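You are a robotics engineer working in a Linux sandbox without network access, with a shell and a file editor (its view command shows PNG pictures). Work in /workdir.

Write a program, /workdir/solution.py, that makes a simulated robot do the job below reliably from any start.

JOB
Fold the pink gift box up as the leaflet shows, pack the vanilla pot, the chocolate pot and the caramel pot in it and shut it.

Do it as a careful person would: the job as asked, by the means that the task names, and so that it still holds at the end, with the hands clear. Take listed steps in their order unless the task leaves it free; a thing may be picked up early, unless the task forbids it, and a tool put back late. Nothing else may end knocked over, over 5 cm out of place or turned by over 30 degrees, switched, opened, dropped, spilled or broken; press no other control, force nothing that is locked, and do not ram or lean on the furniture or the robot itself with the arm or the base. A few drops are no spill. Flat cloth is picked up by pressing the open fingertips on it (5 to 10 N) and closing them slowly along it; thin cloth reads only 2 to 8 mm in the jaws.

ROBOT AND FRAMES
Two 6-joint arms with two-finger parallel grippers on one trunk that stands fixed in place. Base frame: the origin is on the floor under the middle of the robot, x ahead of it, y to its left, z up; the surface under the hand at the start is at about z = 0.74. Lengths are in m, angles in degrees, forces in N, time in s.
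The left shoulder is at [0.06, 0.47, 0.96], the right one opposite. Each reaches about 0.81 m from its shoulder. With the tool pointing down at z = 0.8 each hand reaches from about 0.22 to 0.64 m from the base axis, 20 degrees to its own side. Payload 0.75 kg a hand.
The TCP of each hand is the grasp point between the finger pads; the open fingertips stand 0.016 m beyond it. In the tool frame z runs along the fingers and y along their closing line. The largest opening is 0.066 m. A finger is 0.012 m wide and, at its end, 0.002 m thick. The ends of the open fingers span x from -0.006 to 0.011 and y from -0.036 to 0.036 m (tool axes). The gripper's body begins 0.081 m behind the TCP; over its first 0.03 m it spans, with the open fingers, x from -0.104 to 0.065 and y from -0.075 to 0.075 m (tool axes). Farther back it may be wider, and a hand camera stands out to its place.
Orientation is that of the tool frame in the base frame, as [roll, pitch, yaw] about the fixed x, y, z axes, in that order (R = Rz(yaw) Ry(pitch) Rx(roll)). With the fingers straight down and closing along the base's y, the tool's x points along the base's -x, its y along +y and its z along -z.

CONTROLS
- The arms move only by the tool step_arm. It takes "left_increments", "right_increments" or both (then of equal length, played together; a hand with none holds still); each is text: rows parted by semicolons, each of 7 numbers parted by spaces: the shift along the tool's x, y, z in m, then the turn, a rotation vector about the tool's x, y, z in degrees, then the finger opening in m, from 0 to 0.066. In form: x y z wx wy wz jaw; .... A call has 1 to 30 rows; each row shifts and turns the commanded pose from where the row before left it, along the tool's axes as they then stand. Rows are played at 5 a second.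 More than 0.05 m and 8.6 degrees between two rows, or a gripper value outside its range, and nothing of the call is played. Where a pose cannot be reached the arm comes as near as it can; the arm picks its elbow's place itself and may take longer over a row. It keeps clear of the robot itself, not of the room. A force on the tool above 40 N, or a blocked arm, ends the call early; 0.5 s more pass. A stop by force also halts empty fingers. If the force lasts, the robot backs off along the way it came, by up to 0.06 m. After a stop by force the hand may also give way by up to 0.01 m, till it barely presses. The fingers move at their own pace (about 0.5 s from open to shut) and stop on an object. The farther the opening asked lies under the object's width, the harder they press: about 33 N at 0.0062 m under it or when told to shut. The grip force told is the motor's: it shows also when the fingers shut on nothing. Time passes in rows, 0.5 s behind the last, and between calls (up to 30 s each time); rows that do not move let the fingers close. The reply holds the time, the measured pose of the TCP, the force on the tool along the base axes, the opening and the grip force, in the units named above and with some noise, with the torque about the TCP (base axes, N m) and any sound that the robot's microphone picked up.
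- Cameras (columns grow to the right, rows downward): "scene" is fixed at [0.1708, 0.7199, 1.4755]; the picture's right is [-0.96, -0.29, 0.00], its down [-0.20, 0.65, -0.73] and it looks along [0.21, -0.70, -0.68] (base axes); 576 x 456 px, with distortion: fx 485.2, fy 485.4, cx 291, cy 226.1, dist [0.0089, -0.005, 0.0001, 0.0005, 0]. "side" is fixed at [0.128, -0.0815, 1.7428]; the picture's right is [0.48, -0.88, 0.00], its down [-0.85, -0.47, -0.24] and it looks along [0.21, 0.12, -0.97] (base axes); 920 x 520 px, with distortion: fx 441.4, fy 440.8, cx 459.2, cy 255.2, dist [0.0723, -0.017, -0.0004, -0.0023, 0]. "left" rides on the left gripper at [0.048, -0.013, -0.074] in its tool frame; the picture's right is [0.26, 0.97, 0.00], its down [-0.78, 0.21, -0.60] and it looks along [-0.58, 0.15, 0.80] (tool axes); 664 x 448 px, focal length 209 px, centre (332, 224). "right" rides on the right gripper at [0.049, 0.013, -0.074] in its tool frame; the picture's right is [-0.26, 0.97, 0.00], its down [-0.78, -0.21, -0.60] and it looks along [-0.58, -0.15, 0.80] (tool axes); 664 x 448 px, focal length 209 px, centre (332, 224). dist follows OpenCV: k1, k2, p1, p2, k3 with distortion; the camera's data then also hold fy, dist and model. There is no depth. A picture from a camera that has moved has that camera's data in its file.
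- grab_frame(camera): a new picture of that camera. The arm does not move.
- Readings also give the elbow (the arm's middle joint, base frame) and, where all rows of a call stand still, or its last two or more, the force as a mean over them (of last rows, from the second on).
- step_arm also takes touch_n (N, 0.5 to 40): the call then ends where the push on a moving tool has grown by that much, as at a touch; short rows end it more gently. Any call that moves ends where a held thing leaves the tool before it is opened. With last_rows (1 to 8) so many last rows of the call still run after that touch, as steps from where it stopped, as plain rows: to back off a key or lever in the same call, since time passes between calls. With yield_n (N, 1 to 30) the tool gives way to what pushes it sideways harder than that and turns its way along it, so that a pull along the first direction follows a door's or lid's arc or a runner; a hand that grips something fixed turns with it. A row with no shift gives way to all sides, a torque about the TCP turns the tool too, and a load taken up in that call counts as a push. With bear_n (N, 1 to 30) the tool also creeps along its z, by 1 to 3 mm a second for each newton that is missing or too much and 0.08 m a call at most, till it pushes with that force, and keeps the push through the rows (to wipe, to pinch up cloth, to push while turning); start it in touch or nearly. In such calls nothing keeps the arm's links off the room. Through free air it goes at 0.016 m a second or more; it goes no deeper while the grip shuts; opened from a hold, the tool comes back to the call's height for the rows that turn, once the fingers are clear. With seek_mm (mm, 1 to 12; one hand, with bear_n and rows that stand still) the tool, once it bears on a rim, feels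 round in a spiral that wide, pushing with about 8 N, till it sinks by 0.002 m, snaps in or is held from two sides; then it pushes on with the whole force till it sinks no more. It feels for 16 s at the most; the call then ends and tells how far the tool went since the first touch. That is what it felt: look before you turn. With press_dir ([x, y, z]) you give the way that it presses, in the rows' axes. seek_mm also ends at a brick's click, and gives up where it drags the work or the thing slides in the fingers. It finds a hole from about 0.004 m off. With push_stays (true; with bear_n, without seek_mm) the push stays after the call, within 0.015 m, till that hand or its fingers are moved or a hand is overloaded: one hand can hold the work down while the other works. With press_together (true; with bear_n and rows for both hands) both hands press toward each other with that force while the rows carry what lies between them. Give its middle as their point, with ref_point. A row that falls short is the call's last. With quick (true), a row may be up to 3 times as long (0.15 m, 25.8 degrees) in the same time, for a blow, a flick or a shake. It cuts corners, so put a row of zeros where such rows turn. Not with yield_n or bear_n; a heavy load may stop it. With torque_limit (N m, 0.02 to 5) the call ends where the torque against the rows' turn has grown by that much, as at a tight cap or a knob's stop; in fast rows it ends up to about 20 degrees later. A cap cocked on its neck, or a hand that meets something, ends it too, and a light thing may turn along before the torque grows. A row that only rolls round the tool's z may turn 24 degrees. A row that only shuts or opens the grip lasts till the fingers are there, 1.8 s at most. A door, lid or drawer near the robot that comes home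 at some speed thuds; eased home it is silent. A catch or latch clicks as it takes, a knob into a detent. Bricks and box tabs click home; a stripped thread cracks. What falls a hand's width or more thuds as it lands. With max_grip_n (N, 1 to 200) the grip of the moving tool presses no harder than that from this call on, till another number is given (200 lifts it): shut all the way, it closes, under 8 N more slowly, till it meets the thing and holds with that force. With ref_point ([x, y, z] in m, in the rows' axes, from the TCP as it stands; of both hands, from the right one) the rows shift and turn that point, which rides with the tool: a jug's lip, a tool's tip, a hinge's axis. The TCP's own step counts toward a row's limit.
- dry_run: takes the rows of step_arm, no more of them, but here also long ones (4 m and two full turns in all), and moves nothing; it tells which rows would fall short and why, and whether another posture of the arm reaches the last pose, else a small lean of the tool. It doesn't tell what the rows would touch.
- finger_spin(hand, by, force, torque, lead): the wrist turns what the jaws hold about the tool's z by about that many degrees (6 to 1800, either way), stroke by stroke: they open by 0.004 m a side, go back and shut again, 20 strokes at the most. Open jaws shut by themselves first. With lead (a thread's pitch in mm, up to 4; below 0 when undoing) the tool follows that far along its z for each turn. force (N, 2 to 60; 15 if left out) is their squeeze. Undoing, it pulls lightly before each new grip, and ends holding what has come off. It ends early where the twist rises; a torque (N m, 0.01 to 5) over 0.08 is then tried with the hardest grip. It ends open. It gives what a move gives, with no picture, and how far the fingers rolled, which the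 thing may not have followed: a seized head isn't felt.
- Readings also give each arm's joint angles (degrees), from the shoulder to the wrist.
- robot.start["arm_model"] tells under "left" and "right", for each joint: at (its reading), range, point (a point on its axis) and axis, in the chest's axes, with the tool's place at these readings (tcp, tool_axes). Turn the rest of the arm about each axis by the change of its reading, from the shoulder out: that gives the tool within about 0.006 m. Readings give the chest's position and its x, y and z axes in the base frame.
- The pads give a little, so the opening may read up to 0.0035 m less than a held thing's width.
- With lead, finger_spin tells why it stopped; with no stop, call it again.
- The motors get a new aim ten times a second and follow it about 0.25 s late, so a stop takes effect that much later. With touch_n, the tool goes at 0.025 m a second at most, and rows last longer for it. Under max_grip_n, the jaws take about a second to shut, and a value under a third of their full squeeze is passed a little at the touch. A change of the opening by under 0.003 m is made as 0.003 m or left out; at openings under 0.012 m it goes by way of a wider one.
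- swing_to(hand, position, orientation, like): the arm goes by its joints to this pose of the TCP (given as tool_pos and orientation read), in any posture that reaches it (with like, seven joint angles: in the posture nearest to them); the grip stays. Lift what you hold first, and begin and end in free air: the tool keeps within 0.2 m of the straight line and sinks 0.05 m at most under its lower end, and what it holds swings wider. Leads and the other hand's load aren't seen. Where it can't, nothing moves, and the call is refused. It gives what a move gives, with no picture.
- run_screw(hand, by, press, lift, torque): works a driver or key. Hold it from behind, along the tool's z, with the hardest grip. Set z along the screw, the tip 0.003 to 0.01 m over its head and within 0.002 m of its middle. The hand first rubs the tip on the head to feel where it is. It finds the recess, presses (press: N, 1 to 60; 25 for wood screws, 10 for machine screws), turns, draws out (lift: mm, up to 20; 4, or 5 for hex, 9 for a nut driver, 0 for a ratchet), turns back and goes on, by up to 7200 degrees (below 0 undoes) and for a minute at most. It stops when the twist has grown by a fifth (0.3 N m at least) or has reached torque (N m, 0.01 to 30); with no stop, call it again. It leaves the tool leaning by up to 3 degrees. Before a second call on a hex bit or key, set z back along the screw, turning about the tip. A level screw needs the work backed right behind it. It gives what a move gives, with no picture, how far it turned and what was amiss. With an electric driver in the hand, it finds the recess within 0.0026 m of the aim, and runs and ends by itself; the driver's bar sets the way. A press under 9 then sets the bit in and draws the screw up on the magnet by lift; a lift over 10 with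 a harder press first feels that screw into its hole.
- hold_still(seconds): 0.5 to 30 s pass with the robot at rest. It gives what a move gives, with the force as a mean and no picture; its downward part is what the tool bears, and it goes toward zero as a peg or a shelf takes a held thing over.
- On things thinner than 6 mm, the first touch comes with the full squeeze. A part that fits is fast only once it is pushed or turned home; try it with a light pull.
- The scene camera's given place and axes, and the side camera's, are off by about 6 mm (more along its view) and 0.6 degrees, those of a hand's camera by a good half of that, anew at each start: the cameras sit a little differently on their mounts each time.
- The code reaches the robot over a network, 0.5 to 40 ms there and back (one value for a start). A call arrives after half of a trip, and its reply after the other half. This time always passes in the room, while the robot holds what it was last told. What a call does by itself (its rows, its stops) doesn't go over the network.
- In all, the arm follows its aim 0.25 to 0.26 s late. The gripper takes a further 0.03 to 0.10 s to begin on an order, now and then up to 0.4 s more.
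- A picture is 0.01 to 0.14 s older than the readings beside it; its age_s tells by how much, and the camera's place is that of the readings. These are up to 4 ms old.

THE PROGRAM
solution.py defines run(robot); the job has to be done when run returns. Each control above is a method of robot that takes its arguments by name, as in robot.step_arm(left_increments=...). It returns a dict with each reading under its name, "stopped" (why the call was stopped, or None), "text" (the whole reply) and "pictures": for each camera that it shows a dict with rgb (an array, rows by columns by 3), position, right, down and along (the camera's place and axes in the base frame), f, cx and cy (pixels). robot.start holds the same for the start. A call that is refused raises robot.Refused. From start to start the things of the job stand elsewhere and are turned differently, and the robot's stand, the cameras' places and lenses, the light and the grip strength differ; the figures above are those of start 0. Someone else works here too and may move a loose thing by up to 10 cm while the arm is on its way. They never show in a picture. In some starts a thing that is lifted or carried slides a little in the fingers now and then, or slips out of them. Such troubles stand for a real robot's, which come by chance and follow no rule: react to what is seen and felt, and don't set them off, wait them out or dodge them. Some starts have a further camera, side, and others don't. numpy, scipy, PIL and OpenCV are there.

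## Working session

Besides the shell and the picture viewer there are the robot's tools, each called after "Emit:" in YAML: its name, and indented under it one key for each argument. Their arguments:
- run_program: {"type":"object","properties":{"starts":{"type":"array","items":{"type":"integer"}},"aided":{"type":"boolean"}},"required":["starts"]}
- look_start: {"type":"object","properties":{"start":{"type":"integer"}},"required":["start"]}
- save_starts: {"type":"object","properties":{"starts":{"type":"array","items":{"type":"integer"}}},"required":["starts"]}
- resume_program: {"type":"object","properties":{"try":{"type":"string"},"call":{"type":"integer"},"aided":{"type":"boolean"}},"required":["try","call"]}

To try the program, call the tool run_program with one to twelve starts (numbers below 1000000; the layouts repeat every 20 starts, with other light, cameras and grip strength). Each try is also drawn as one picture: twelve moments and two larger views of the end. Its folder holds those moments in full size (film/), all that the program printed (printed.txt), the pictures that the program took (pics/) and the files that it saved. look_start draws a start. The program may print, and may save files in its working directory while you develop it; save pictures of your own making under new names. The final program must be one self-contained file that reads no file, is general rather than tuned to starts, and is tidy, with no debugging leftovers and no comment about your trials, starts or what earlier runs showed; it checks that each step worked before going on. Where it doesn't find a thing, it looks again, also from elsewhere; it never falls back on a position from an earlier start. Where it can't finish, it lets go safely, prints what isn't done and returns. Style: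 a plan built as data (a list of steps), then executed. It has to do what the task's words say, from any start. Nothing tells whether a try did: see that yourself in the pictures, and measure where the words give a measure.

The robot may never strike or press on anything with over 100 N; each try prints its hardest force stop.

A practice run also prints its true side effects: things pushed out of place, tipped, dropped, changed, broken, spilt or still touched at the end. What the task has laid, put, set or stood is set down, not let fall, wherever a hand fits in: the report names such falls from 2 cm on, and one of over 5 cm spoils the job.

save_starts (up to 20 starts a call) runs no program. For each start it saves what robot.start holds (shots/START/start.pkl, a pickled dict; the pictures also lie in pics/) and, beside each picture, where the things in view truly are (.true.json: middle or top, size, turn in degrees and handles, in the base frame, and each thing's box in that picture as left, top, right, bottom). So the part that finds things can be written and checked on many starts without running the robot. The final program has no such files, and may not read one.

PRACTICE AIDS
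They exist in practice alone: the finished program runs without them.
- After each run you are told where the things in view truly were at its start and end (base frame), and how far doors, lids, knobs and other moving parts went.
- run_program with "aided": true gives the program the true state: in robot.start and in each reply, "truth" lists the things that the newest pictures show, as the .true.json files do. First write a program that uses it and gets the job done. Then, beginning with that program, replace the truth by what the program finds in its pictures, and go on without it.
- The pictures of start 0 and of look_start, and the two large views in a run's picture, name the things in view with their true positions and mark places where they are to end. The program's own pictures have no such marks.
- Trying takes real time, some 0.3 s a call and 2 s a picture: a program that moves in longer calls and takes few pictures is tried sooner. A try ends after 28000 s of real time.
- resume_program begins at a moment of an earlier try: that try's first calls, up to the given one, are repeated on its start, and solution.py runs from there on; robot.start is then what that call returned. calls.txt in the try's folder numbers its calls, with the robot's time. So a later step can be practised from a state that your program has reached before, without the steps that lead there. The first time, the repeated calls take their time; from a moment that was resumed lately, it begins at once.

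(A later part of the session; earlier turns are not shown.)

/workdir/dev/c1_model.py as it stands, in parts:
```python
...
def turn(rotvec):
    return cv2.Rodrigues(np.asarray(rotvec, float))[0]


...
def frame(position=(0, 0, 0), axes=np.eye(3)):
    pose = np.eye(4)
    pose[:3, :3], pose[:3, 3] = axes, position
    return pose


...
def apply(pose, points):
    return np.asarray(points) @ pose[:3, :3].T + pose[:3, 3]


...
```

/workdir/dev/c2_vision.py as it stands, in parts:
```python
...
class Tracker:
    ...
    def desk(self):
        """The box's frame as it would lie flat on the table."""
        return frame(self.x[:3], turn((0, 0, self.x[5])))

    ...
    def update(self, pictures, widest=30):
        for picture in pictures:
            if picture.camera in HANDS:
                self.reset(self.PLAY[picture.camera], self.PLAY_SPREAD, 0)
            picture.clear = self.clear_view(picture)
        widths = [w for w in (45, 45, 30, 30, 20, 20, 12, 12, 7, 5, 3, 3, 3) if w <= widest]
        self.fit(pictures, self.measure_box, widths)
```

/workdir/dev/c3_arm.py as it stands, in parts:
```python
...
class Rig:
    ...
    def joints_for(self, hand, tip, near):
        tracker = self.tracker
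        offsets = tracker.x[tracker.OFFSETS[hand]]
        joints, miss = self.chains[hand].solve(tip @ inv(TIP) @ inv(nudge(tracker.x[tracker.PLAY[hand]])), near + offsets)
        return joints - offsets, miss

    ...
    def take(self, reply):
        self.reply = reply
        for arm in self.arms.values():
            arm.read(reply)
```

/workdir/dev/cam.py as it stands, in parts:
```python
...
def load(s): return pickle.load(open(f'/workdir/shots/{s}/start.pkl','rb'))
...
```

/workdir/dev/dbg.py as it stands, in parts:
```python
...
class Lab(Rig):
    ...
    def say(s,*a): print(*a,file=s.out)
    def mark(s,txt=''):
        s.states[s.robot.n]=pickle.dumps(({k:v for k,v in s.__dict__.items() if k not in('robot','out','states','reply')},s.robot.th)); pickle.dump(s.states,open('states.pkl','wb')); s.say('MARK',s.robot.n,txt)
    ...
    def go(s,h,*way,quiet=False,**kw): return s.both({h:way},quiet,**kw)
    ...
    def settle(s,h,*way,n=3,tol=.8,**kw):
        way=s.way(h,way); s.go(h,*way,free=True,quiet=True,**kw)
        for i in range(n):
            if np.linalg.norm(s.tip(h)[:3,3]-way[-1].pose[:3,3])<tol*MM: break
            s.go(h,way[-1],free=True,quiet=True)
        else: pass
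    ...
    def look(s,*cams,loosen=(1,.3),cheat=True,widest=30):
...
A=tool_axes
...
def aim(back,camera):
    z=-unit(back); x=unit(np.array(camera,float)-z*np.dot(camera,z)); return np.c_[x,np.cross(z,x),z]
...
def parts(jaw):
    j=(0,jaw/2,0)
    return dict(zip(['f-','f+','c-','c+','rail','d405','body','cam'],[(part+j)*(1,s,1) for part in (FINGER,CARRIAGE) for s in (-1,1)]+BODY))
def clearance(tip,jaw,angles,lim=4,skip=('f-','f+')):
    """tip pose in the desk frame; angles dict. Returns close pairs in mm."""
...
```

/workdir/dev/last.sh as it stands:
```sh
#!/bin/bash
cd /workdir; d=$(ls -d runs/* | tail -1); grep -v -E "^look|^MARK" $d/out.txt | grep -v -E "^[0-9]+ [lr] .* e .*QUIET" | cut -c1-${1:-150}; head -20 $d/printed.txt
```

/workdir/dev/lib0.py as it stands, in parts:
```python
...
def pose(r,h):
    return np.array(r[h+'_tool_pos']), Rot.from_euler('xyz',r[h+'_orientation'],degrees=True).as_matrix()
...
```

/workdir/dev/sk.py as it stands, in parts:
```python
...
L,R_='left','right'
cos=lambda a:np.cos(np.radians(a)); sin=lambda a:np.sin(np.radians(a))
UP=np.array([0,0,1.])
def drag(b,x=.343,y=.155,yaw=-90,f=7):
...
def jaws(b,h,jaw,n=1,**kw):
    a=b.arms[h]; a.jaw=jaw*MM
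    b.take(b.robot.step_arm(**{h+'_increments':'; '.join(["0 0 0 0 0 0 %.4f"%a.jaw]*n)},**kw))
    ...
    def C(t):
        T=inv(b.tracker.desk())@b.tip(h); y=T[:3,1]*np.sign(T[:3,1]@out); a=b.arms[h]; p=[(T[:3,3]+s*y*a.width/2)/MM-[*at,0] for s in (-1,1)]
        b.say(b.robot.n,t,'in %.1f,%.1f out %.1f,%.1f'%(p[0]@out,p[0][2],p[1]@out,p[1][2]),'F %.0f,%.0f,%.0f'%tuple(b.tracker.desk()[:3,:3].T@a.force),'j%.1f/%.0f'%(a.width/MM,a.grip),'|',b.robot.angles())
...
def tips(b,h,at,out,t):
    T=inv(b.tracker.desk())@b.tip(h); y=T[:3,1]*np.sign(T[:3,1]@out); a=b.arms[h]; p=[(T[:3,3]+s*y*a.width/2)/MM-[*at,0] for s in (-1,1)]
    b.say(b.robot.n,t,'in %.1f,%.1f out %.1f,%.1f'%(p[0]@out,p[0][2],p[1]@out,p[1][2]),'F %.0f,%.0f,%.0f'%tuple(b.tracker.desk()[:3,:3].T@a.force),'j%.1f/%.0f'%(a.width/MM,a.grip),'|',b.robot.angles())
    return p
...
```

Emit:
resume_program:
  try: "018_start6"
  call: 10
  aided: true

```text
start 6: the program ran to its end; ended at 62 s after 25 calls; force stops 0; side effects: none; picture: runs/030_start6/film.png
truly, at the start (base frame, m): pink gift box middle [0.35, 0.163, 0.741], turned -108.0 degrees; vanilla pot middle [0.341, -0.184, 0.771], turned -87.0 degrees; pink gift box inside top [0.354, 0.161, 0.742], turned -108.0 degrees; chocolate pot middle [0.428, -0.161, 0.771], turned -75.0 degrees; caramel pot middle [0.515, -0.138, 0.771], turned -63.0 degrees; pink gift box front wall middle [0.275, 0.187, 0.741], turned to 0.0 degrees (shut 90.0, open 0.0); pink gift box back wall middle [0.425, 0.138, 0.741], turned to -0.0 degrees (shut 90.0, open 0.0); pink gift box right outer wall middle [0.308, 0.035, 0.741], turned to -0.0 degrees (shut 90.0, open 0.0); pink gift box right front ear middle [0.237, 0.068, 0.741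], turned to -0.0 degrees (shut 90.0, open 0.0); pink gift box right back ear middle [0.384, 0.019, 0.741], turned to 0.0 degrees (shut 90.0, open 0.0); pink gift box right wall top middle [0.299, 0.007, 0.741], turned to -0.0 degrees (shut 90.0, open 0.0); pot board middle [0.428, -0.161, 0.745], turned -75.0 degrees; pink gift box right inner wall middle [0.289, -0.022, 0.741], turned to -0.0 degrees (shut 90.0, open 0.0); pink gift box lid middle [0.499, 0.113, 0.741], turned to -0.0 degrees (shut 90.0, open 0.0); pink gift box left outer wall middle [0.392, 0.29, 0.741], turned to -0.0 degrees (shut 90.0, open 0.0); pink gift box right lid wing middle [0.463, 0.001, 0.741], turned to 0.0 degrees (shut 90.0, open 0.0)
truly, at the end (base frame, m): pink gift box middle [0.344, 0.159, 0.741], turned -94.0 degrees; vanilla pot middle [0.341, -0.184, 0.771], turned -87.0 degrees; pink gift box inside top [0.348, 0.159, 0.742], turned -94.0 degrees; chocolate pot middle [0.428, -0.161, 0.771], turned -75.0 degrees; caramel pot middle [0.515, -0.138, 0.771], turned -63.0 degrees; pink gift box left lid wing middle [0.511, 0.265, 0.742], turned to 1.0 degrees (shut 90.0, open 0.0); pink gift box left back ear middle [0.431, 0.278, 0.741], turned to 0.5 degrees (shut 90.0, open 0.0); pink gift box lid middle [0.501, 0.147, 0.741], turned to 0.4 degrees (shut 90.0, open 0.0); pink gift box tuck flap middle [0.576, 0.142, 0.742], turned to 0.4 degrees (shut 90.0, open 0.0); pink gift box back wall middle [0.423, 0.153, 0.741], turned to 0.0 degrees (shut 90.0, open 0.0); pink gift box left outer wall middle [0.354, 0.293, 0.741], turned to 0.7 degrees (shut 90.0, open 0.0); pink gift box left wall top middle [0.356, 0.323, 0.741], turned to -9.3 degrees (shut 90.0, open 0.0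); pink gift box left inner wall middle [0.359, 0.352, 0.747], turned to 21.3 degrees (shut 90.0, open 0.0); pot board middle [0.428, -0.161, 0.745], turned -75.0 degrees; box leaflet middle [0.743, 0.152, 0.873], turned -81.0 degrees; pink gift box right lid wing middle [0.493, 0.029, 0.742], turned to 0.8 degrees (shut 90.0, open 0.0)
truly, parts that move: pink gift box front wall turns from 90 (shut) to 0 (open) degrees: 0 at the start, 0 to 0.1 on the way, -0 at the end; pink gift box back wall turns from 90 (shut) to 0 (open) degrees: -0 at the start, -0.4 to 0.1 on the way, 0 at the end; pink gift box right outer wall turns from 90 (shut) to 0 (open) degrees: -0 at the start, -0 to -0 on the way, -0 at the end; pink gift box right front ear turns from 90 (shut) to 0 (open) degrees: -0 at the start, -0 to -0 on the way, 0 at the end; pink gift box right back ear turns from 90 (shut) to 0 (open) degrees: 0 at the start, 0 to 0.7 on the way, 0.7 at the end; pink gift box right wall top turns from 90 (shut) to 0 (open) degrees: -0 at the start, -0.2 to -0 on the way, -0.2 at the end; pink gift box right inner wall turns from 90 (shut) to 0 (open) degrees: -0 at the start, -0 to 0.2 on the way, 0.2 at the end; pink gift box lid turns from 90 (shut) to 0 (open) degrees: -0 at the start, -0 to 0.4 on the way, 0.4 at the end
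```

```bash
/workdir/dev/last.sh 450
```

```text
18 press in -63.1,-1.6 out 2.5,-3.1 F -1,-0,20 j65.6/0 | 349,155,741 -92 t0 lt=1
19 pinch in -63.0,-1.5 out -0.4,-3.0 F 1,-1,15 j62.6/8 | 350,155,741 -92 t0 lt=1
20 roll in -63.1,-1.3 out -3.3,14.9 F -2,-7,15 j61.9/5 | 350,155,741 -92 t0 li=11 lt=10
clock: 30.5 ; left_tool_pos: [0.381, 0.3325, 0.7636] ; left_orientation: [167.5, 0.4, 179.8] ; left_wrist_force: [-7.4, 2.1, 14.9] ; left_torque: [-0.48, 0.02, -0.07] ; left_gripper_width: 0.0619 ; left_grasp_force: 5.4 ; left_joint angles: [29.5, 27.0, 0.0, 116.7, -16.2, 43.4, 41.8] ; left_elbow: [0.225, 0.3769, 1.2] ; right_tool_pos: [0.3335, -0.184, 0.9579] ; right_orientation: [163.3, -3.9, 172.1] ; right_wrist_force: [3.2, 2.5, -1.7]
21 roll in -58.1,-0.5 out -10.5,27.3 F -3,-5,11 j55.1/8 | 349,154,741 -93 t0 li=24 lt=10
22 roll in -56.2,-0.6 out -19.1,36.8 F -5,-10,19 j52.7/5 | 349,154,741 -93 t0 li=48 lt=1
23 off in -59.3,55.3 out 6.3,55.4 F 2,7,-3 j65.6/0 | 344,151,741 -94 t0 li=19 lo=1 lt=-11
23 l -190,25,62 e -4.0,-0.4,-6.1 F 2,7,-3 j65.6/0 | 344,151,741 -94 t0 li=19 lo=1 lt=-11
30 press in -64.6,-2.4 out 1.0,-3.8 F -1,-2,19 j65.6/0 | 344,151,741 -94 t0 li=19 lo=1 lt=-11 rw=1
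31 pinch in -64.4,-2.6 out -0.5,-4.1 F 1,2,19 j63.9/8 | 344,151,741 -94 t0 li=19 lo=1 lt=-11 rw=1
32 roll in -59.9,-2.1 out -17.5,9.2 F -2,-5,10 j43.9/0 | 344,153,741 -93 t0 li=19 lo=1 lt=-11 rw=1
clock: 54.4 ; left_tool_pos: [0.5197, 0.2385, 0.7614] ; left_orientation: [168.1, 0.6, 178.1] ; left_wrist_force: [-4.7, 2.7, 10.1] ; left_torque: [-0.33, -0.09, 0.0] ; left_gripper_width: 0.0439 ; left_grasp_force: 0.0 ; left_joint angles: [30.9, 50.8, 0.0, 68.5, -11.7, 66.5, 34.2] ; left_elbow: [0.2921, 0.3311, 1.103] ; right_tool_pos: [0.3332, -0.1847, 0.9592] ; right_orientation: [163.3, -3.8, 172.1] ; right_wrist_force: [0.3, 0.7, -1
33 roll in -59.8,-2.1 out -22.7,19.2 F -3,-7,16 j42.8/0 | 344,153,741 -93 t0 li=19 lo=1 lt=-11 rw=1
34 roll in -59.9,-1.9 out -29.3,27.6 F -3,-7,16 j42.5/0 | 344,153,741 -93 t0 li=19 lo=1 lt=-11 rbe=1 rw=1
35 off in -56.8,49.6 out 9.2,49.7 F 4,11,-3 j66.0/0 | 344,159,741 -94 t0 li=21 lo=1 lt=-9 lw=1 rw=1
35 l -116,169,62 e -6.7,0.8,-11.9 F 4,11,-3 j66.0/0 | 344,159,741 -94 t0 li=21 lo=1 lt=-9 lw=1 rw=1
```

```bash
cd /workdir; cat >> dev/sk.py <<'EOF'
def stroke4(b,h,at,out,yaw,roll,grip=8,press=14,Wo=66,gap=2.5,a0=-1.3,parts=((-.3,.2),(1,.25),(3,.5),(8,1),(20,2.5)),look=True,shut=12,bear=False):
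    out=np.array([*out,0.]); heel=np.array([*at,1.5])+out*(gap-Wo-2); C=lambda t:tips(b,h,at,out,t)
    def S(W,a,lift=0,jaw=None,f=0,slip=0):
        y=out*cos(a)+UP*sin(a); Q=turn(np.cross(out,UP)*np.radians(a))
        return (heel+out*slip+y*(2+W/2)+lift*UP,Q@A(yaw),W if jaw is None else jaw,f)
    b.settle(h,S(Wo,a0,45,jaw=66),n=1)
    if look: b.look(h,loosen=(3,1.5))
    b.settle(h,S(Wo,a0,8),n=2)
    b.go(h,S(Wo,a0,0),S(Wo,a0,-1.5,f=press),step=.004,quiet=True); C('press')
    jaws(b,h,Wo-shut,n=4,max_grip_n=grip); C('pinch')
    W=Wo-gap-1; sl=0; a=a0
    for end,rate in parts:
        b.go(h,*[S(W,t,-1.5,jaw=Wo-shut,f=press,slip=sl) for t in np.linspace(a,end,int((end-a)/rate)+2)[1:]],quiet=True,**(dict(bear_n=press) if bear else {})); C('roll %.1f'%end); a=end
        if b.arms[h].width/MM<Wo-shut+1: break
    b.go(h,S(W,a,-1.5,jaw=66,slip=sl,f=press),S(W,a,0,jaw=66,slip=sl),S(W,a,4,jaw=66,slip=sl),S(W,a,15,jaw=66,slip=sl+5),S(Wo,0,60,jaw=66),quiet=True,max_grip_n=200); C('off')
EOF
cat > solution.py <<'EOF'
import sys; sys.path.insert(0,'/workdir/dev')
from sk import *
def run(robot):
    b=Lab(robot,('018',10))
    b.go(R_,([330,0,200],A(0,15,0)),quiet=True)
    for g,p in ((8,16),(4,16),(14,20)):
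        b.say('grip',g,'press',p)
        stroke4(b,L,(-146.8,169),(-1,0),0,45,grip=g,press=p,parts=((-.3,.2),(1,.25),(3,.5),(8,1),(14,2)))
EOF
```

```text
(no output)
```

Emit:
resume_program:
  try: "018_start6"
  call: 10
  aided: true

```text
start 6: the program ran to its end; ended at 87 s after 42 calls; force stops 0; side effects: none; picture: runs/031_start6/film.png
truly, at the start (base frame, m): pink gift box middle [0.35, 0.163, 0.741], turned -108.0 degrees; vanilla pot middle [0.341, -0.184, 0.771], turned -87.0 degrees; pink gift box inside top [0.354, 0.161, 0.742], turned -108.0 degrees; chocolate pot middle [0.428, -0.161, 0.771], turned -75.0 degrees; caramel pot middle [0.515, -0.138, 0.771], turned -63.0 degrees; pink gift box front wall middle [0.275, 0.187, 0.741], turned to 0.0 degrees (shut 90.0, open 0.0); pink gift box back wall middle [0.425, 0.138, 0.741], turned to -0.0 degrees (shut 90.0, open 0.0); pink gift box right outer wall middle [0.308, 0.035, 0.741], turned to -0.0 degrees (shut 90.0, open 0.0); pink gift box right front ear middle [0.237, 0.068, 0.741], turned to -0.0 degrees (shut 90.0, open 0.0); pink gift box right back ear middle [0.384, 0.019, 0.741], turned to 0.0 degrees (shut 90.0, open 0.0); pink gift box right wall top middle [0.299, 0.007, 0.741], turned to -0.0 degrees (shut 90.0, open 0.0); pot board middle [0.428, -0.161, 0.745], turned -75.0 degrees; pink gift box right inner wall middle [0.289, -0.022, 0.741], turned to -0.0 degrees (shut 90.0, open 0.0); pink gift box lid middle [0.499, 0.113, 0.741], turned to -0.0 degrees (shut 90.0, open 0.0); pink gift box left outer wall middle [0.392, 0.29, 0.741], turned to -0.0 degrees (shut 90.0, open 0.0); pink gift box right lid wing middle [0.463, 0.001, 0.741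], turned to 0.0 degrees (shut 90.0, open 0.0)
truly, at the end (base frame, m): pink gift box middle [0.354, 0.152, 0.741], turned -93.0 degrees; vanilla pot middle [0.341, -0.184, 0.771], turned -87.0 degrees; pink gift box inside top [0.358, 0.152, 0.742], turned -93.0 degrees; chocolate pot middle [0.428, -0.161, 0.771], turned -75.0 degrees; caramel pot middle [0.515, -0.138, 0.771], turned -63.0 degrees; pink gift box left lid wing middle [0.517, 0.262, 0.744], turned to 7.5 degrees (shut 90.0, open 0.0); pink gift box left back ear middle [0.437, 0.274, 0.741], turned to 0.3 degrees (shut 90.0, open 0.0); pink gift box lid middle [0.511, 0.144, 0.741], turned to 0.0 degrees (shut 90.0, open 0.0); pink gift box tuck flap middle [0.585, 0.141, 0.741], turned to 0.5 degrees (shut 90.0, open 0.0); pink gift box back wall middle [0.433, 0.148, 0.741], turned to -0.0 degrees (shut 90.0, open 0.0); pink gift box left outer wall middle [0.36, 0.286, 0.741], turned to 0.0 degrees (shut 90.0, open 0.0); pink gift box left wall top middle [0.362, 0.316, 0.741], turned to -0.2 degrees (shut 90.0, open 0.0); pink gift box left inner wall middle [0.363, 0.346, 0.741], turned to 0.2 degrees (shut 90.0, open 0.0); pot board middle [0.428, -0.161, 0.745], turned -75.0 degrees; box leaflet middle [0.743, 0.152, 0.873], turned -81.0 degrees; pink gift box right lid wing middle [0.506, 0.026, 0.741], turned to 0.2 degrees (shut 90.0, open 0.0)
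truly, parts that move: pink gift box front wall turns from 90 (shut) to 0 (open) degrees: 0 at the start, 0 to 0.1 on the way, 0.1 at the end; pink gift box back wall turns from 90 (shut) to 0 (open) degrees: -0 at the start, -0.2 to -0 on the way, -0 at the end; pink gift box right outer wall turns from 90 (shut) to 0 (open) degrees: -0 at the start, -0 to -0 on the way, -0 at the end; pink gift box right front ear turns from 90 (shut) to 0 (open) degrees: -0 at the start, -0 to -0 on the way, 0 at the end; pink gift box right back ear turns from 90 (shut) to 0 (open) degrees: 0 at the start, 0 to 0 on the way, 0 at the end; pink gift box right wall top turns from 90 (shut) to 0 (open) degrees: -0 at the start, -0.2 to -0 on the way, -0.2 at the end; pink gift box right inner wall turns from 90 (shut) to 0 (open) degrees: -0 at the start, -0 to 0.2 on the way, 0.2 at the end; pink gift box lid turns from 90 (shut) to 0 (open) degrees: -0 at the start, -0 to 0.1 on the way, 0 at the end
```

```bash
/workdir/dev/last.sh 120
```

```text
grip 8 press 16
18 press in -62.7,-2.5 out 3.3,-4.0 F -2,-5,20 j66.0/0 | 349,155,741 -92 t0 
19 pinch in -62.5,-2.6 out -0.6,-4.1 F 1,-1,21 j61.9/6 | 349,155,741 -92 t0 
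20 roll -0.3 in -62.5,-2.5 out -1.0,-2.8 F -3,-7,19 j61.5/5 | 350,155,741 -92 t0 lw=2
21 roll 1.0 in -62.5,-2.5 out -1.0,-1.6 F -2,-6,20 j61.5/5 | 350,155,741 -92 t0 lw=3
22 roll 3.0 in -62.4,-2.3 out -1.0,0.7 F -5,-12,20 j61.5/5 | 350,155,741 -92 t0 lw=6
23 roll 8.0 in -62.4,-2.4 out -1.8,5.9 F -4,-9,20 j61.2/8 | 350,155,741 -92 t0 lw=12
24 roll 14.0 in -61.6,-2.1 out -9.0,10.7 F -3,-7,15 j54.1/0 | 350,155,741 -92 t0 lw=1
25 off in -60.9,61.9 out 5.1,62.0 F 4,11,-2 j66.0/0 | 351,153,741 -92 t0 lw=1
grip 4 press 16
32 press in -63.9,-2.5 out 2.1,-4.4 F 1,4,20 j66.0/0 | 351,153,741 -92 t0 lw=1
33 pinch in -63.9,-2.3 out -0.7,-4.2 F 2,4,20 j63.2/3 | 351,153,741 -92 t0 lw=1
34 roll -0.3 in -63.9,-2.3 out -0.7,-2.8 F -4,-7,21 j63.2/4 | 351,153,741 -92 t0 lw=3
35 roll 1.0 in -63.9,-2.3 out -0.7,-1.5 F -3,-7,18 j63.2/3 | 351,153,741 -92 t0 lw=5
36 roll 3.0 in -63.8,-2.3 out -0.9,0.9 F -5,-8,19 j62.9/3 | 351,153,741 -92 t0 lw=8
37 roll 8.0 in -64.0,-2.3 out -1.9,6.2 F -4,-8,19 j62.6/3 | 351,153,741 -92 t0 lw=14
38 roll 14.0 in -63.8,-2.2 out -3.7,12.5 F -5,-9,20 j61.9/2 | 351,153,741 -92 t0 lw=22
39 off in -63.3,61.7 out 2.7,61.8 F 4,10,-3 j66.0/0 | 352,153,741 -92 t0 lw=5
grip 14 press 20
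45 press in -62.7,-2.2 out 3.3,-3.6 F 1,1,23 j66.0/0 | 352,153,741 -92 t0 lw=5
46 pinch in -62.3,-2.5 out -1.5,-4.0 F 2,4,24 j60.9/12 | 352,153,741 -92 t0 lw=5
47 roll -0.3 in -62.3,-2.5 out -1.4,-3.1 F -3,-5,25 j60.9/13 | 352,153,741 -92 t0 lw=6
48 roll 1.0 in -62.0,-2.4 out -1.5,-1.3 F -3,-10,23 j60.5/12 | 352,153,741 -92 t0 lw=8
49 roll 3.0 in -62.3,-2.4 out -1.9,0.6 F -5,-10,23 j60.5/14 | 352,153,741 -92 t0 lw=11
50 roll 8.0 in -62.2,-2.2 out -2.6,5.9 F -4,-9,22 j60.2/12 | 352,153,741 -92 t0 lw=17
51 roll 14.0 in -61.8,-2.2 out -4.4,12.3 F -5,-11,24 j59.2/13 | 352,153,741 -92 t0 lw=26
52 off in -61.0,60.7 out 5.0,60.8 F 4,10,-2 j66.0/0 | 354,152,741 -93 t0 lw=8
```

```bash
cd /workdir; cat > dev/s2.py <<'EOF'
from dbg import *
from sk import L,R_,cos,sin,UP,drag,hold,jaws,tips
def ramp(a,b,rate): return np.linspace(a,b,int(abs(b-a)/rate)+2)[1:]
def pry(b,h,edge,out,yaw,roll,grip,press,look=True):
    """ends with the inner finger pressed, the jaws open and the hand upright"""
    out=np.array([*out,0.]); heel=np.array([*edge,0])+out*(2.5-66); C=lambda t:tips(b,h,edge,out,t)
    def S(W,a,lift=0,jaw=None,f=0):
        y=out*cos(a)+UP*sin(a); Q=turn(np.cross(out,UP)*np.radians(a))
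        return (heel-2*out+y*(2+W/2)+lift*UP,Q@A(yaw),W if jaw is None else jaw,f)
    b.settle(h,S(66,-1.3,50),n=1,max_grip_n=grip)
    if look: b.look(h,loosen=(3,1.5))
    b.settle(h,S(66,-1.3,9),n=2)
    b.go(h,S(66,-1.3,1.5),S(66,-1.3,f=press),step=.004,quiet=True); C('press')
    jaws(b,h,52,n=4); C('pinch')
    W=b.arms[h].width/MM; a=-1.3
    for angles in (np.r_[ramp(-1.3,1,.25),ramp(1,3,.5),ramp(3,14,1)],ramp(14,roll,1.5)):
        b.go(h,*[S(W,t,jaw=52,f=press) for t in angles],quiet=True); a=angles[-1]; C('roll %.0f'%a)
        ok=b.arms[h].width/MM>54.5
        if not ok: break
    if ok: b.go(h,*[S(W,a,jaw=52,f=press)]*15,quiet=True)
    b.go(h,S(W,a,jaw=66,f=press),S(66,a,f=press*.7),S(66,1,f=press*.7),quiet=True); C('back')
    return ok,S
def scoop(b,h,S,edge,hinge,out,yaw,over,grip=15,press=14):
    out=np.array([*out,0.]); C=lambda t:tips(b,h,edge,out,t)
    b.go(h,*[S(W,1,f=press) for W in ramp(66,16,4)],quiet=True,max_grip_n=grip); C('scoop')
    def P(t,jaw,r=7): return (np.array([*hinge,.75])+r*(out*cos(t)+UP*sin(t)),turn(np.cross(out,UP)*np.radians(t-90))@A(yaw),jaw)
    b.go(h,S(16,1,1.5),P(90,16),P(90,0),P(90,0),P(90,0),quiet=True,max_grip_n=25); C('clamp')
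    b.go(h,*[P(t,0) for t in ramp(90,over,5)],quiet=True); C('over')
    b.take(b.robot.hold_still(seconds=8))
    b.go(h,*[P(t,0) for t in ramp(over,100,8)],P(100,30),P(92,40,15),P(90,50,80),quiet=True,max_grip_n=200); C('off')
def flat(b,h,edge,hinge,out,yaw,roll,grip,press,over):
    for k in range(3):
        ok,S=pry(b,h,edge,out,yaw,roll,grip,press)
        if ok and over: return scoop(b,h,S,edge,hinge,out,yaw,over)
        b.go(h,S(66,1,1.5),S(66,1,10),S(66,0,60),quiet=True); b.say(b.robot.angles())
        if ok: return
EOF
cat > solution.py <<'EOF'
import sys; sys.path.insert(0,'/workdir/dev')
from s2 import *
def run(robot):
    b=Lab(robot)
    drag(b,.338,.178)
    b.go(R_,([330,0,200],A(0,15,0)),quiet=True); b.mark()
    flat(b,L,(30,-106.8),(30,-51),(0,-1),90,36,12,20,138); b.mark()
    flat(b,L,(-146.8,169),None,(-1,0),0,28,5,16,0); b.mark()
    flat(b,L,(221,-22),(165,-22),(1,0),0,42,6,16,0); b.mark()
    flat(b,L,(-221,22),(-165,22),(-1,0),0,42,6,16,0); b.mark()
EOF
```

```text
(no output)
```

Emit:
run_program:
  starts: [6]
  aided: true

```text
start 6: the program ran to its end; ended at 310 s after 133 calls; force stops 1, the hardest at 40 N; side effects: none; picture: runs/032_start6/film.png
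truly, at the start (base frame, m): pink gift box middle [0.35, 0.163, 0.741], turned -108.0 degrees; vanilla pot middle [0.341, -0.184, 0.771], turned -87.0 degrees; pink gift box inside top [0.354, 0.161, 0.742], turned -108.0 degrees; chocolate pot middle [0.428, -0.161, 0.771], turned -75.0 degrees; caramel pot middle [0.515, -0.138, 0.771], turned -63.0 degrees; pink gift box front wall middle [0.275, 0.187, 0.741], turned to 0.0 degrees (shut 90.0, open 0.0); pink gift box back wall middle [0.425, 0.138, 0.741], turned to -0.0 degrees (shut 90.0, open 0.0); pink gift box right outer wall middle [0.308, 0.035, 0.741], turned to -0.0 degrees (shut 90.0, open 0.0); pink gift box right front ear middle [0.237, 0.068, 0.741], turned to -0.0 degrees (shut 90.0, open 0.0); pink gift box right back ear middle [0.384, 0.019, 0.741], turned to 0.0 degrees (shut 90.0, open 0.0); pink gift box right wall top middle [0.299, 0.007, 0.741], turned to -0.0 degrees (shut 90.0, open 0.0); pot board middle [0.428, -0.161, 0.745], turned -75.0 degrees; pink gift box right inner wall middle [0.289, -0.022, 0.741], turned to -0.0 degrees (shut 90.0, open 0.0); pink gift box lid middle [0.499, 0.113, 0.741], turned to -0.0 degrees (shut 90.0, open 0.0); pink gift box left outer wall middle [0.392, 0.29, 0.741], turned to -0.0 degrees (shut 90.0, open 0.0); pink gift box right lid wing middle [0.463, 0.001, 0.741], turned to 0.0 degrees (shut 90.0, open 0.0)
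truly, at the end (base frame, m): pink gift box middle [0.357, 0.171, 0.741], turned -93.0 degrees; vanilla pot middle [0.341, -0.184, 0.771], turned -87.0 degrees; pink gift box inside top [0.361, 0.171, 0.742], turned -93.0 degrees; chocolate pot middle [0.428, -0.161, 0.771], turned -75.0 degrees; caramel pot middle [0.515, -0.138, 0.771], turned -63.0 degrees; pink gift box left inner wall middle [0.369, 0.361, 0.754], turned to 26.5 degrees (shut 90.0, open 0.0); pink gift box left wall top middle [0.367, 0.335, 0.741], turned to 1.3 degrees (shut 90.0, open 0.0); pink gift box left outer wall middle [0.365, 0.305, 0.741], turned to -0.0 degrees (shut 90.0, open 0.0); pink gift box left back ear middle [0.442, 0.292, 0.741], turned to 0.3 degrees (shut 90.0, open 0.0); pink gift box left front ear middle [0.306, 0.3, 0.766], turned to -0.0 degrees (shut 90.0, open 0.0); pink gift box left lid wing middle [0.522, 0.278, 0.747], turned to 18.0 degrees (shut 90.0, open 0.0); pink gift box back wall middle [0.436, 0.166, 0.741], turned to 0.0 degrees (shut 90.0, open 0.0); pink gift box front wall middle [0.298, 0.175, 0.768], turned to 73.4 degrees (shut 90.0, open 0.0); pot board middle [0.428, -0.161, 0.745], turned -75.0 degrees; pink gift box lid middle [0.514, 0.161, 0.741], turned to -0.1 degrees (shut 90.0, open 0.0); pink gift box right inner wall middle [0.346, -0.02, 0.753], turned to 25.1 degrees (shut 90.0, open 0.0)
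truly, parts that move: pink gift box front wall turns from 90 (shut) to 0 (open) degrees: 0 at the start, 0 to 125.8 on the way, 73.4 at the end; pink gift box back wall turns from 90 (shut) to 0 (open) degrees: -0 at the start, -0.2 to 5.9 on the way, 0 at the end; pink gift box right outer wall turns from 90 (shut) to 0 (open) degrees: -0 at the start, -0.2 to 0.7 on the way, -0.1 at the end; pink gift box right front ear turns from 90 (shut) to 0 (open) degrees: -0 at the start, -0 to -0 on the way, 0 at the end; pink gift box right back ear turns from 90 (shut) to 0 (open) degrees: 0 at the start, 0 to 0.5 on the way, 0.4 at the end; pink gift box right wall top turns from 90 (shut) to 0 (open) degrees: -0 at the start, -2.2 to 8.8 on the way, 0.4 at the end; pink gift box right inner wall turns from 90 (shut) to 0 (open) degrees: -0 at the start, -0.9 to 54 on the way, 25.1 at the end; pink gift box lid turns from 90 (shut) to 0 (open) degrees: -0 at the start, -0.1 to 0.2 on the way, -0.1 at the end
```

```bash
/workdir/dev/last.sh 140; grep MARK $(ls -d /workdir/runs/* | tail -1)/out.txt | tr '\n' ' '
```

```text
6 l -185,15,1 e -0.1,-1.0,-2.7 F -1,-0,9 j0.0/20 | 350,162,741 -108 t0 
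6 r 185,15,1 e -0.6,0.3,-1.0 F 2,-1,9 j0.0/22 | 350,162,741 -108 t0 
7 l -191,-57,-1 e 0.6,5.7,0.4 F -1,-3,-1 j0.0/20 | 348,174,741 -92 t0 
7 r 160,59,1 e 0.9,4.3,-0.2 F 3,2,14 j0.0/21 | 348,174,741 -92 t0 
guess [342.1 176.1 740. ] -90.00969469336994
18 press in -63.5,-1.0 out 2.1,-2.4 F -3,-3,26 j65.6/0 | 348,174,741 -92 t0 
19 pinch in -60.3,-0.9 out 1.2,-2.2 F -6,-5,26 j61.5/11 | 345,174,741 -93 t0 
20 roll 14 in -60.7,-0.7 out -1.7,14.3 F -10,-11,27 j60.9/10 | 345,173,741 -93 t0 F=17
21 roll 36 in -58.7,0.1 out -16.4,31.1 F -6,-7,21 j52.4/0 | 345,173,741 -93 t0 F=13
STOP stopped in row 2 (left hand): the force on the tool passed its limit at 40 N (the readings are from after the 
22 back in -59.4,1.5 out -10.8,38.2 F 0,1,-2 j60.9/0 | 347,172,741 -93 t0 F=13 ro=1
350,172,741 -92 t0 F=13
29 press in -63.0,-0.8 out 2.6,-2.3 F -2,1,26 j65.6/0 | 350,172,741 -92 t0 F=13
30 pinch in -58.2,-1.4 out 0.3,-2.7 F -2,-1,28 j58.5/10 | 346,171,741 -93 t0 F=13
31 roll 14 in -58.4,-0.8 out -2.7,13.4 F -10,-9,26 j57.5/11 | 346,171,741 -93 t0 F=30
32 roll 36 in -58.3,0.3 out -13.9,33.0 F -9,-9,26 j55.1/5 | 347,171,741 -92 t0 F=55
34 back in -59.5,-0.8 out 5.8,0.9 F 1,-2,14 j65.3/0 | 347,170,741 -92 t0 F=28
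35 scoop in -58.9,-1.2 out -43.3,-0.9 F -10,-8,24 j15.6/0 | 348,169,741 -92 t0 F=74
36 clamp in -55.2,6.6 out -54.2,6.6 F 4,3,-2 j1.0/28 | 347,170,745 -92 t4 B=4 F=84
37 over in -61.9,10.4 out -61.2,11.2 F -6,-8,8 j1.0/28 | 355,163,746 -92 t6 B=6 F=125
39 off in -79.4,80.0 out -29.4,80.3 F 1,-0,-5 j50.0/0 | 350,168,741 -92 t0 F=74
46 press in -62.8,-2.6 out 3.1,-3.9 F -1,-4,21 j66.0/0 | 350,168,741 -92 t0 
47 pinch in -62.6,-2.7 out -0.4,-4.0 F -2,-5,20 j62.2/7 | 350,168,741 -92 t0 
48 roll 14 in -61.5,-2.3 out -12.3,10.2 F -4,-9,18 j50.7/0 | 350,168,741 -92 t0 lw=1
49 back in -64.3,-2.1 out 1.7,-0.5 F 3,7,4 j66.0/0 | 352,166,741 -92 t0 lw=1
352,166,741 -92 t0 lw=1
57 press in -63.2,-3.0 out 2.4,-4.7 F 0,2,22 j65.6/0 | 352,166,741 -92 t0 lw=1
58 pinch in -63.3,-2.7 out -0.7,-4.3 F 0,-1,22 j62.6/6 | 352,166,741 -92 t0 lw=1
59 roll 14 in -62.7,-2.4 out -3.4,12.6 F -5,-11,21 j61.2/6 | 352,166,741 -92 t0 lw=22
60 roll 28 in -62.4,-2.1 out -10.5,25.6 F -5,-8,18 j58.8/6 | 352,166,741 -92 t0 lw=40
62 back in -63.3,-2.0 out 2.7,-0.7 F 2,7,5 j66.0/0 | 352,166,741 -92 t0 lw=18
352,166,741 -92 t0 lw=18
70 press in -63.4,0.2 out 2.6,-1.2 F -8,-5,23 j66.0/0 | 352,166,741 -92 t0 F=74
71 pinch in -62.3,0.2 out 2.6,-1.2 F 1,0,24 j64.9/5 | 352,165,741 -92 t0 F=74 rt=1
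72 roll 14 in -61.4,0.8 out -1.4,15.9 F 9,6,11 j61.9/5 | 352,165,741 -92 t0 F=74 ri=10 rt=9
73 roll 42 in -57.7,2.7 out -19.1,37.6 F 2,1,12 j52.0/0 | 353,167,741 -93 t0 F=74 ri=-1 rt=1
74 back in -61.6,0.2 out 4.0,1.4 F -5,-4,14 j65.6/0 | 352,168,741 -92 t0 F=74 ri=-1 rt=2
352,168,741 -92 t0 F=74 ri=-1 rt=1
82 press in -63.3,0.5 out 0.5,-1.1 F -8,-4,28 j63.9/0 | 352,168,741 -92 t0 F=74 ri=-1 rt=1
83 pinch in -60.3,0.5 out 0.5,-1.0 F -7,-4,26 j60.9/5 | 352,167,741 -92 t0 F=74 ri=-1 rt=1
84 roll 14 in -59.5,1.1 out -3.2,15.3 F 11,5,9 j58.1/5 | 352,170,741 -93 t0 F=74 ri=9 rt=8
85 roll 42 in -55.9,2.9 out -17.1,38.1 F 1,-1,18 j52.4/3 | 353,173,741 -93 t0 F=74 ri=43 rt=1
86 back in -60.0,0.3 out 6.0,1.8 F -4,-3,15 j66.0/0 | 353,174,741 -93 t0 F=74 ri=15 rt=-2
353,174,741 -93 t0 F=74 ri=14 rt=-2
93 press in -63.3,0.2 out 2.7,-1.2 F 7,3,26 j66.0/0 | 353,174,741 -93 t0 F=74 ri=14 rt=1
94 pinch in -62.5,0.3 out 2.4,-1.0 F -3,-3,23 j64.9/6 | 353,173,741 -93 t0 F=74 ri=14 rt=1
95 roll 14 in -61.1,1.2 out -5.6,14.6 F 9,6,9 j57.1/4 | 353,173,741 -93 t0 F=74 ri=30 rt=3
96 roll 42 in -57.8,3.1 out -20.1,36.9 F 4,1,15 j50.7/0 | 354,177,741 -94 t0 F=74 ri=54 rt=7
97 back in -64.1,0.6 out 1.4,1.7 F -4,-4,15 j65.6/0 | 353,181,741 -94 t0 F=74 ri=25
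353,181,741 -94 t0 F=74 ri=25
105 press in -62.7,-1.2 out 2.9,-2.9 F -2,-1,26 j65.6/0 | 353,181,741 -94 t0 F=74 lt=2 lw=18 ri=25
106 pinch in -62.4,-1.5 out -0.2,-3.1 F -1,-2,24 j62.2/8 | 353,181,741 -94 t0 F=74 lt=2 lw=18 ri=25
107 roll 14 in -62.2,-0.8 out -2.6,14.4 F -2,-7,19 j61.5/6 | 353,180,741 -94 t0 F=74 li=10 lt=9 lw=18 ri=25
108 roll 42 in -57.6,0.3 out -17.7,36.8 F -5,-7,11 j54.1/6 | 353,179,741 -94 t0 F=74 li=42 lt=6 lw=18 ri=25
109 back in -60.2,-0.7 out 5.4,0.8 F -1,6,6 j65.6/0 | 355,178,741 -94 t0 F=74 li=15 lw=18 ri=25
355,177,741 -94 t0 F=74 li=15 lw=18 ri=25
117 press in -64.3,-1.3 out 1.7,-3.1 F 2,2,19 j66.0/0 | 355,177,741 -94 t0 F=74 li=15 lt=1 lw=18 ri=25
118 pinch in -63.9,-1.4 out -3.5,-3.0 F 1,-2,19 j60.5/7 | 355,178,741 -94 t0 F=74 li=15 lt=1 lw=18 ri=25
119 roll 14 in -63.9,-0.9 out -6.9,13.2 F -1,-8,19 j58.8/8 | 355,178,741 -94 t0 F=74 li=31 lt=4 lw=18 ri=25
120 roll 42 in -59.8,0.0 out -21.9,34.1 F -3,-7,13 j51.0/0 | 355,173,741 -94 t0 F=73 li=55 lt=2 lw=18 ri=25
121 back in -59.5,-0.9 out 6.0,0.3 F -1,4,7 j65.6/0 | 355,172,741 -94 t0 F=73 li=26 lw=18 ri=25
356,172,741 -94 t0 F=73 li=26 lw=18 ri=25
129 press in -62.8,-1.0 out 3.1,-2.7 F -0,-1,20 j66.0/0 | 356,172,741 -94 t0 F=73 li=26 lt=1 lw=18 ri=25
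130 pinch in -62.1,-1.4 out -9.1,-2.9 F 2,-3,20 j53.0/5 | 356,173,741 -94 t0 F=73 li=28 lt=2 lw=18 ri=25
131 roll 14 in -62.0,-1.2 out -12.9,11.2 F -3,-8,20 j50.7/0 | 356,173,741 -94 t0 F=73 li=43 lt=7 lw=18 ri=25
132 back in -63.3,-0.5 out 2.3,0.8 F 2,6,4 j65.6/0 | 357,171,741 -94 t0 F=73 li=26 lt=2 lw=18 ri=25
357,171,741 -93 t0 F=73 li=26 lt=1 lw=18 ri=25
MARK 11  MARK 39  MARK 63  MARK 98  MARK 133  
```

```bash
cd /workdir; cat > dev/off.py <<'EOF'
from dbg import *
from sk import L,R_,cos,sin,UP
class Off(Lab):
    def __init__(s,run,call,pose=None):
        st,th=pickle.loads(pickle.load(open(glob.glob(f'/workdir/runs/{run}*/states.pkl')[0],'rb'))[call]); s.__dict__.update(st)
        if pose: s.tracker.x[[0,1,5]]=pose[0],pose[1],np.radians(pose[2])
        s.q={h:np.radians([50,10,84,0,86,50]) for h in HANDS}
    def chk(s,h,p,R,jaw,angles,lim=4,skip=('f-','f+')):
        T=frame(np.array(p)*MM,R); q,miss=s.joints_for(h,s.tracker.desk()@T,s.q[h]); s.q[h]=q
        B=s.tracker.desk()@T@inv(TIP); xm=min(apply(B,pts)[:,0].min() for pts in parts(jaw*MM).values())
        return 'miss %.0f q %s xmin %.0f '%(miss/MM,','.join('%.0f'%a for a in np.degrees(q)),xm/MM)+' '.join(clearance(T,jaw*MM,angles,lim,skip))
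def hands_gap(Ta,ja,Tb,jb):
    """rough least distance (mm) between the two hands"""
    best=(1e9,)
    for na,pa in parts(ja*MM).items():
        for nb,pb in parts(jb*MM).items():
            a,b=apply(Ta@inv(TIP),pa),apply(Tb@inv(TIP),pb); d=(a[:,None]-b[None]).reshape(-1,3)
            g=ConvexHull(d).equations[:,3].max()/MM
            best=min(best,(round(g),na,nb))
    return best
EOF
cat > dev/t1.py <<'EOF'
from off import *
b=Off('032',133,(.345,.175,-90))
print(np.degrees(b.chains[L].limits).T)
def plane(t): return np.array([0,cos(t),sin(t)])
for cam in (1,-1):
  for al,u,s in ((30,-120,35),(45,-128,30),(55,-140,25)):
    print('cam',cam,'al',al); b.q[L]=np.radians([50,10,84,0,86,50])
    for t in (90,70,55,45,90,110,125,140):
        e=plane(t); back=np.array([-cos(al),0,0])+sin(al)*e
        r=b.chk(L,np.array([u,51,.75])+s*e,aim(back,cam*e),0,{'front':76,'back':t,'left wing':20,'left inner':25,'right inner':25})
        print('  ',t,r)
EOF
cd dev; python t1.py
```

```text
[[-175. -104.    2. -175. -105. -175.]
 [ 175.   70.  178.  175.  126.  175.]]
cam 1 al 30
   90 miss 0 q -3,37,123,78,61,24 xmin 321 f-/lbe -1 f+/lbe -1 d405/table -6
   70 miss 0 q -2,42,111,68,69,51 xmin 344 f-/lbe -1 f+/lbe -1 d405/table -13
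   55 miss 0 q -2,48,102,63,77,68 xmin 366 f-/lbe -1 f+/lbe -1 rail/table 3 d405/table -17
   45 miss 0 q -2,52,96,61,82,79 xmin 376 f-/lbe -1 f+/lbe -1 rail/table -13 d405/table -20
   90 miss 0 q -3,37,123,78,61,24 xmin 321 f-/lbe -1 f+/lbe -1 d405/table -6
   110 miss 0 q -3,36,132,94,59,-9 xmin 285 f-/lbe -1 f+/lbe -1 d405/table -13
   125 miss 0 q -3,38,138,106,62,-34 xmin 267 f-/lbe -1 f+/lbe -1 rail/table 3 rail/li -5 d405/table -17
   140 miss 0 q -4,44,141,114,71,-58 xmin 254 f-/lbe -1 f+/lbe -1 f+/li -3 c+/li -2 rail/table -21 rail/li -12 d405/table -20 body/table 4
cam 1 al 45
   90 miss 0 q 2,29,124,70,48,36 xmin 321 f-/lbe -1 f+/lbe -1 cam/lw -1
   70 miss 0 q 1,37,109,55,62,64 xmin 352 f-/lbe -1 f+/lbe -1 cam/lw -1
   55 miss 0 q 1,45,97,50,75,79 xmin 378 f-/lbe -1 f+/lbe -1 cam/lw -1
   45 miss 0 q 1,51,89,49,83,87 xmin 397 f-/lbe -1 f+/lbe -1 rail/table 2 d405/table 4 cam/lw -1
   90 miss 0 q 2,29,124,70,48,36 xmin 321 f-/lbe -1 f+/lbe -1 cam/lw -1
   110 miss 0 q 2,27,137,98,42,-5 xmin 280 f-/lbe -1 f+/lbe -1 cam/lw -1
   125 miss 0 q 3,30,145,121,49,-38 xmin 258 f-/lbe -1 f+/lbe -1 cam/lw -1
   140 miss 0 q 3,39,149,135,65,-65 xmin 228 f-/lbe -1 f+/lbe -1 f+/li 0 rail/table -8 rail/li -6 d405/table 1 cam/lw -1
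cam 1 al 55
   90 miss 0 q 5,26,124,60,40,47 xmin 321 f-/lbe -1 f+/lbe -1 cam/lw -4
   70 miss 0 q 4,35,108,44,60,72 xmin 355 f-/lbe -1 f+/lbe -1 cam/lw -4
   55 miss 0 q 3,44,95,40,75,84 xmin 384 f-/lbe -1 f+/lbe -1 cam/lw -4
   45 miss 0 q 3,51,86,40,85,91 xmin 404 f-/lbe -1 f+/lbe -1 cam/lw -4
   90 miss 0 q 5,26,124,60,40,47 xmin 321 f-/lbe -1 f+/lbe -1 cam/lw -4
   110 miss 0 q 6,22,139,100,31,-2 xmin 278 f-/lbe -1 f+/lbe -1 cam/lw -4
   125 miss 0 q 7,25,148,134,40,-43 xmin 252 f-/lbe -1 f+/lbe -1 cam/lw -4
   140 miss 0 q 9,35,153,151,62,-69 xmin 217 f-/lbe -1 f+/lbe -1 rail/table -1 rail/li 2 cam/lw -4
cam -1 al 30
   90 miss 0 q -2,36,123,79,61,-155 xmin 321 f-/lbe -1 f+/lbe -1
   70 miss 0 q -2,41,111,68,69,-128 xmin 347 f-/lbe -1 f+/lbe -1
   55 miss 0 q -2,47,101,63,77,-111 xmin 371 f-/lbe -1 f+/lbe -1 cam/table 5
   45 miss 0 q -2,52,95,62,83,-100 xmin 387 f-/lbe -1 f+/lbe -1 rail/table -8 cam/table -1
   90 miss 0 q -2,36,123,79,60,-155 xmin 321 f-/lbe -1 f+/lbe -1
   110 miss 47 q -2,34,133,94,58,-175 xmin 283 f-/lbe -1 f+/lbe -1 cam/li 0
   125 miss 138 q -3,37,139,106,62,-175 xmin 259 f-/lbe -1 f+/lbe -1 rail/li -5 cam/table 5 cam/li -4
   140 miss 224 q -3,43,142,115,71,-175 xmin 224 f-/lbe -1 f+/lbe -1 c-/li 2 rail/table -16 rail/li -12 cam/table -4 cam/li -7
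cam -1 al 45
   90 miss 0 q 3,29,124,70,48,-143 xmin 321 f-/lbe -1 f+/lbe -1
   70 miss 0 q 2,37,109,55,62,-115 xmin 354 f-/lbe -1 f+/lbe -1
   55 miss 0 q 2,45,97,50,75,-100 xmin 382 f-/lbe -1 f+/lbe -1
   45 miss 0 q 2,51,88,49,84,-92 xmin 401 f-/lbe -1 f+/lbe -1 rail/table 6
   90 miss 0 q 3,29,124,70,48,-143 xmin 321 f-/lbe -1 f+/lbe -1
   110 miss 33 q 3,26,138,99,42,-175 xmin 278 f-/lbe -1 f+/lbe -1
   125 miss 152 q 4,29,145,122,49,-175 xmin 246 f-/lbe -1 f+/lbe -1
   140 miss 245 q 5,38,150,137,66,-175 xmin 208 f-/lbe -1 f+/lbe -1 rail/table -4 rail/li -5 cam/li -3
cam -1 al 55
   90 miss 0 q 6,25,124,59,40,-131 xmin 321 f-/lbe -1 f+/lbe -1
   70 miss 0 q 5,35,107,44,60,-107 xmin 357 f-/lbe -1 f+/lbe -1
   55 miss 0 q 4,44,94,41,75,-95 xmin 387 f-/lbe -1 f+/lbe -1
   45 miss 0 q 4,51,85,40,85,-88 xmin 408 f-/lbe -1 f+/lbe -1
   90 miss 0 q 6,25,124,59,40,-131 xmin 321 f-/lbe -1 f+/lbe -1
   110 miss 21 q 7,21,139,100,30,-175 xmin 276 f-/lbe -1 f+/lbe -1
   125 miss 168 q 9,25,148,135,40,-175 xmin 240 f-/lbe -1 f+/lbe -1
   140 miss 258 q 10,35,153,153,62,-175 xmin 201 f-/lbe -1 f+/lbe -1 rail/table 2 rail/li 2 cam/li 3
```

```bash
cd /workdir; cat >> dev/s2.py <<'EOF'
X=np.array([1.,0,0])
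def wall_axes(t,tilt,rise=0):
    e=np.array([0,cos(t),sin(t)]); n=np.cross(X,e)
    return aim(cos(rise)*(sin(tilt)*e-cos(tilt)*X)+sin(rise)*n,e),e,n
def under(t,u=-80,s=115,w=6,W=60):
    R,e,n=wall_axes(t,np.interp(t,[0,90],[0,35]),np.interp(t,[0,45,90],[36,18,12])); y=R[:,1]*np.sign(R[:,1]@n)
    return (np.array([u,51,w*cos(min(t,90))])+s*e+y*W/2,R,W)
def ear_grip(t,W=0,out=0,u=-134,s=26,tilt=45):
    R,e,n=wall_axes(t,tilt); return (np.array([u,51,.75])+s*e-out*R[:,2],R,W)
EOF
cat > dev/t1.py <<'EOF'
from off import *
from s2 import *
b=Off('032',133,(.345,.175,-90))
base={'front':76,'left wing':25,'left inner':25,'right inner':25}
for at,R in (((65,-15,1.5),A(180,25,-10)),((75,-15,1.5),A(170,25,-8)),((60,-15,1.5),A(150,30,-10))):
    b.q[R_]=np.radians([50,10,84,0,86,-50]); print(b.chk(R_,at,R,0,{**base,'back':92,'lid':18},lim=12)); H=frame(np.array(at)*MM,R)
for t,u in ((0,-155),(0,-80),(15,-80),(30,-80),(45,-80),(60,-80),(80,-80),(100,-80)):
    p,R,W=under(t,u); print(t,b.chk(L,p,R,W,{**base,'back':t*.91,'lid':t*.18},lim=8),hands_gap(frame(p*MM,R),W,H,0))
for t,W,o in ((60,50,60),(60,50,0),(90,0,0),(120,0,0),(128,0,0),(134,0,0)):
    p,R,W=ear_grip(t,W,o); print(t,b.chk(L,p,R,W,{**base,'back':t if W==0 else 53},lim=8))
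EOF
cd dev; python t1.py
```

```text
miss 0 q 63,54,66,6,34,-114 xmin 197 f-/fl 0 f+/fl -0 c+/rfe 12 cam/L -2 cam/rw -1
miss 0 q 62,53,68,10,34,-108 xmin 200 f-/fl 0 f+/fl -0 c+/rfe 9 rail/L 10 rail/T 9 cam/L 1 cam/rw -5
miss 0 q 63,53,69,12,27,-89 xmin 200 f-/fl 0 f+/fl -0 f+/F -1 c+/F 2 c+/rfe 2 rail/L -1 rail/T 5 rail/rw 8 cam/L 11 cam/rw -1
0 miss 174 q -2,45,95,66,62,-175 xmin 404  (208, 'd405', 'rail')
0 miss 162 q 7,45,94,72,57,-175 xmin 404 f-/lw -4 (153, 'd405', 'rail')
15 miss 227 q 6,41,101,78,59,-175 xmin 384 f-/lw -11 c-/lw 7 (154, 'f+', 'rail')
30 miss 287 q 4,37,106,81,62,-175 xmin 370 f-/L -0 f-/lw -7 c-/lw 5 (137, 'f+', 'rail')
45 miss 342 q 4,33,111,81,65,-175 xmin 360 f-/L -4 f-/lw -5 c-/lw 5 (139, 'f+', 'rail')
60 miss 394 q 5,26,120,82,61,-175 xmin 342 f-/L -4 f-/lw -5 (128, 'f+', 'rail')
80 miss 474 q 7,17,132,87,52,-175 xmin 290 f-/L -3 f-/lw -3 (101, 'f+', 'rail')
100 miss 0 q 12,12,148,112,48,11 xmin 239 f-/L -2 f-/lw -2 (92, 'f+', 'rail')
60 miss 0 q -5,40,97,46,78,76 xmin 388 
60 miss 0 q 1,43,102,50,71,73 xmin 367 d405/table 9 cam/lw 4
90 miss 0 q 1,30,124,69,48,35 xmin 321 f-/lbe -0 f+/lbe -0 cam/lw 5
120 miss 0 q 1,29,142,113,46,-28 xmin 266 f-/lbe -0 f+/lbe -0 d405/table 9 cam/lw 5
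128 miss 0 q 1,32,145,124,52,-45 xmin 256 f-/lbe -0 f+/lbe -0 rail/li 3 d405/table 5 cam/lw 5
134 miss 0 q 1,35,147,129,58,-55 xmin 243 f-/lbe -0 f+/lbe -0 c+/li 5 rail/table 1 rail/li -1 d405/table 2 cam/lw 5
```

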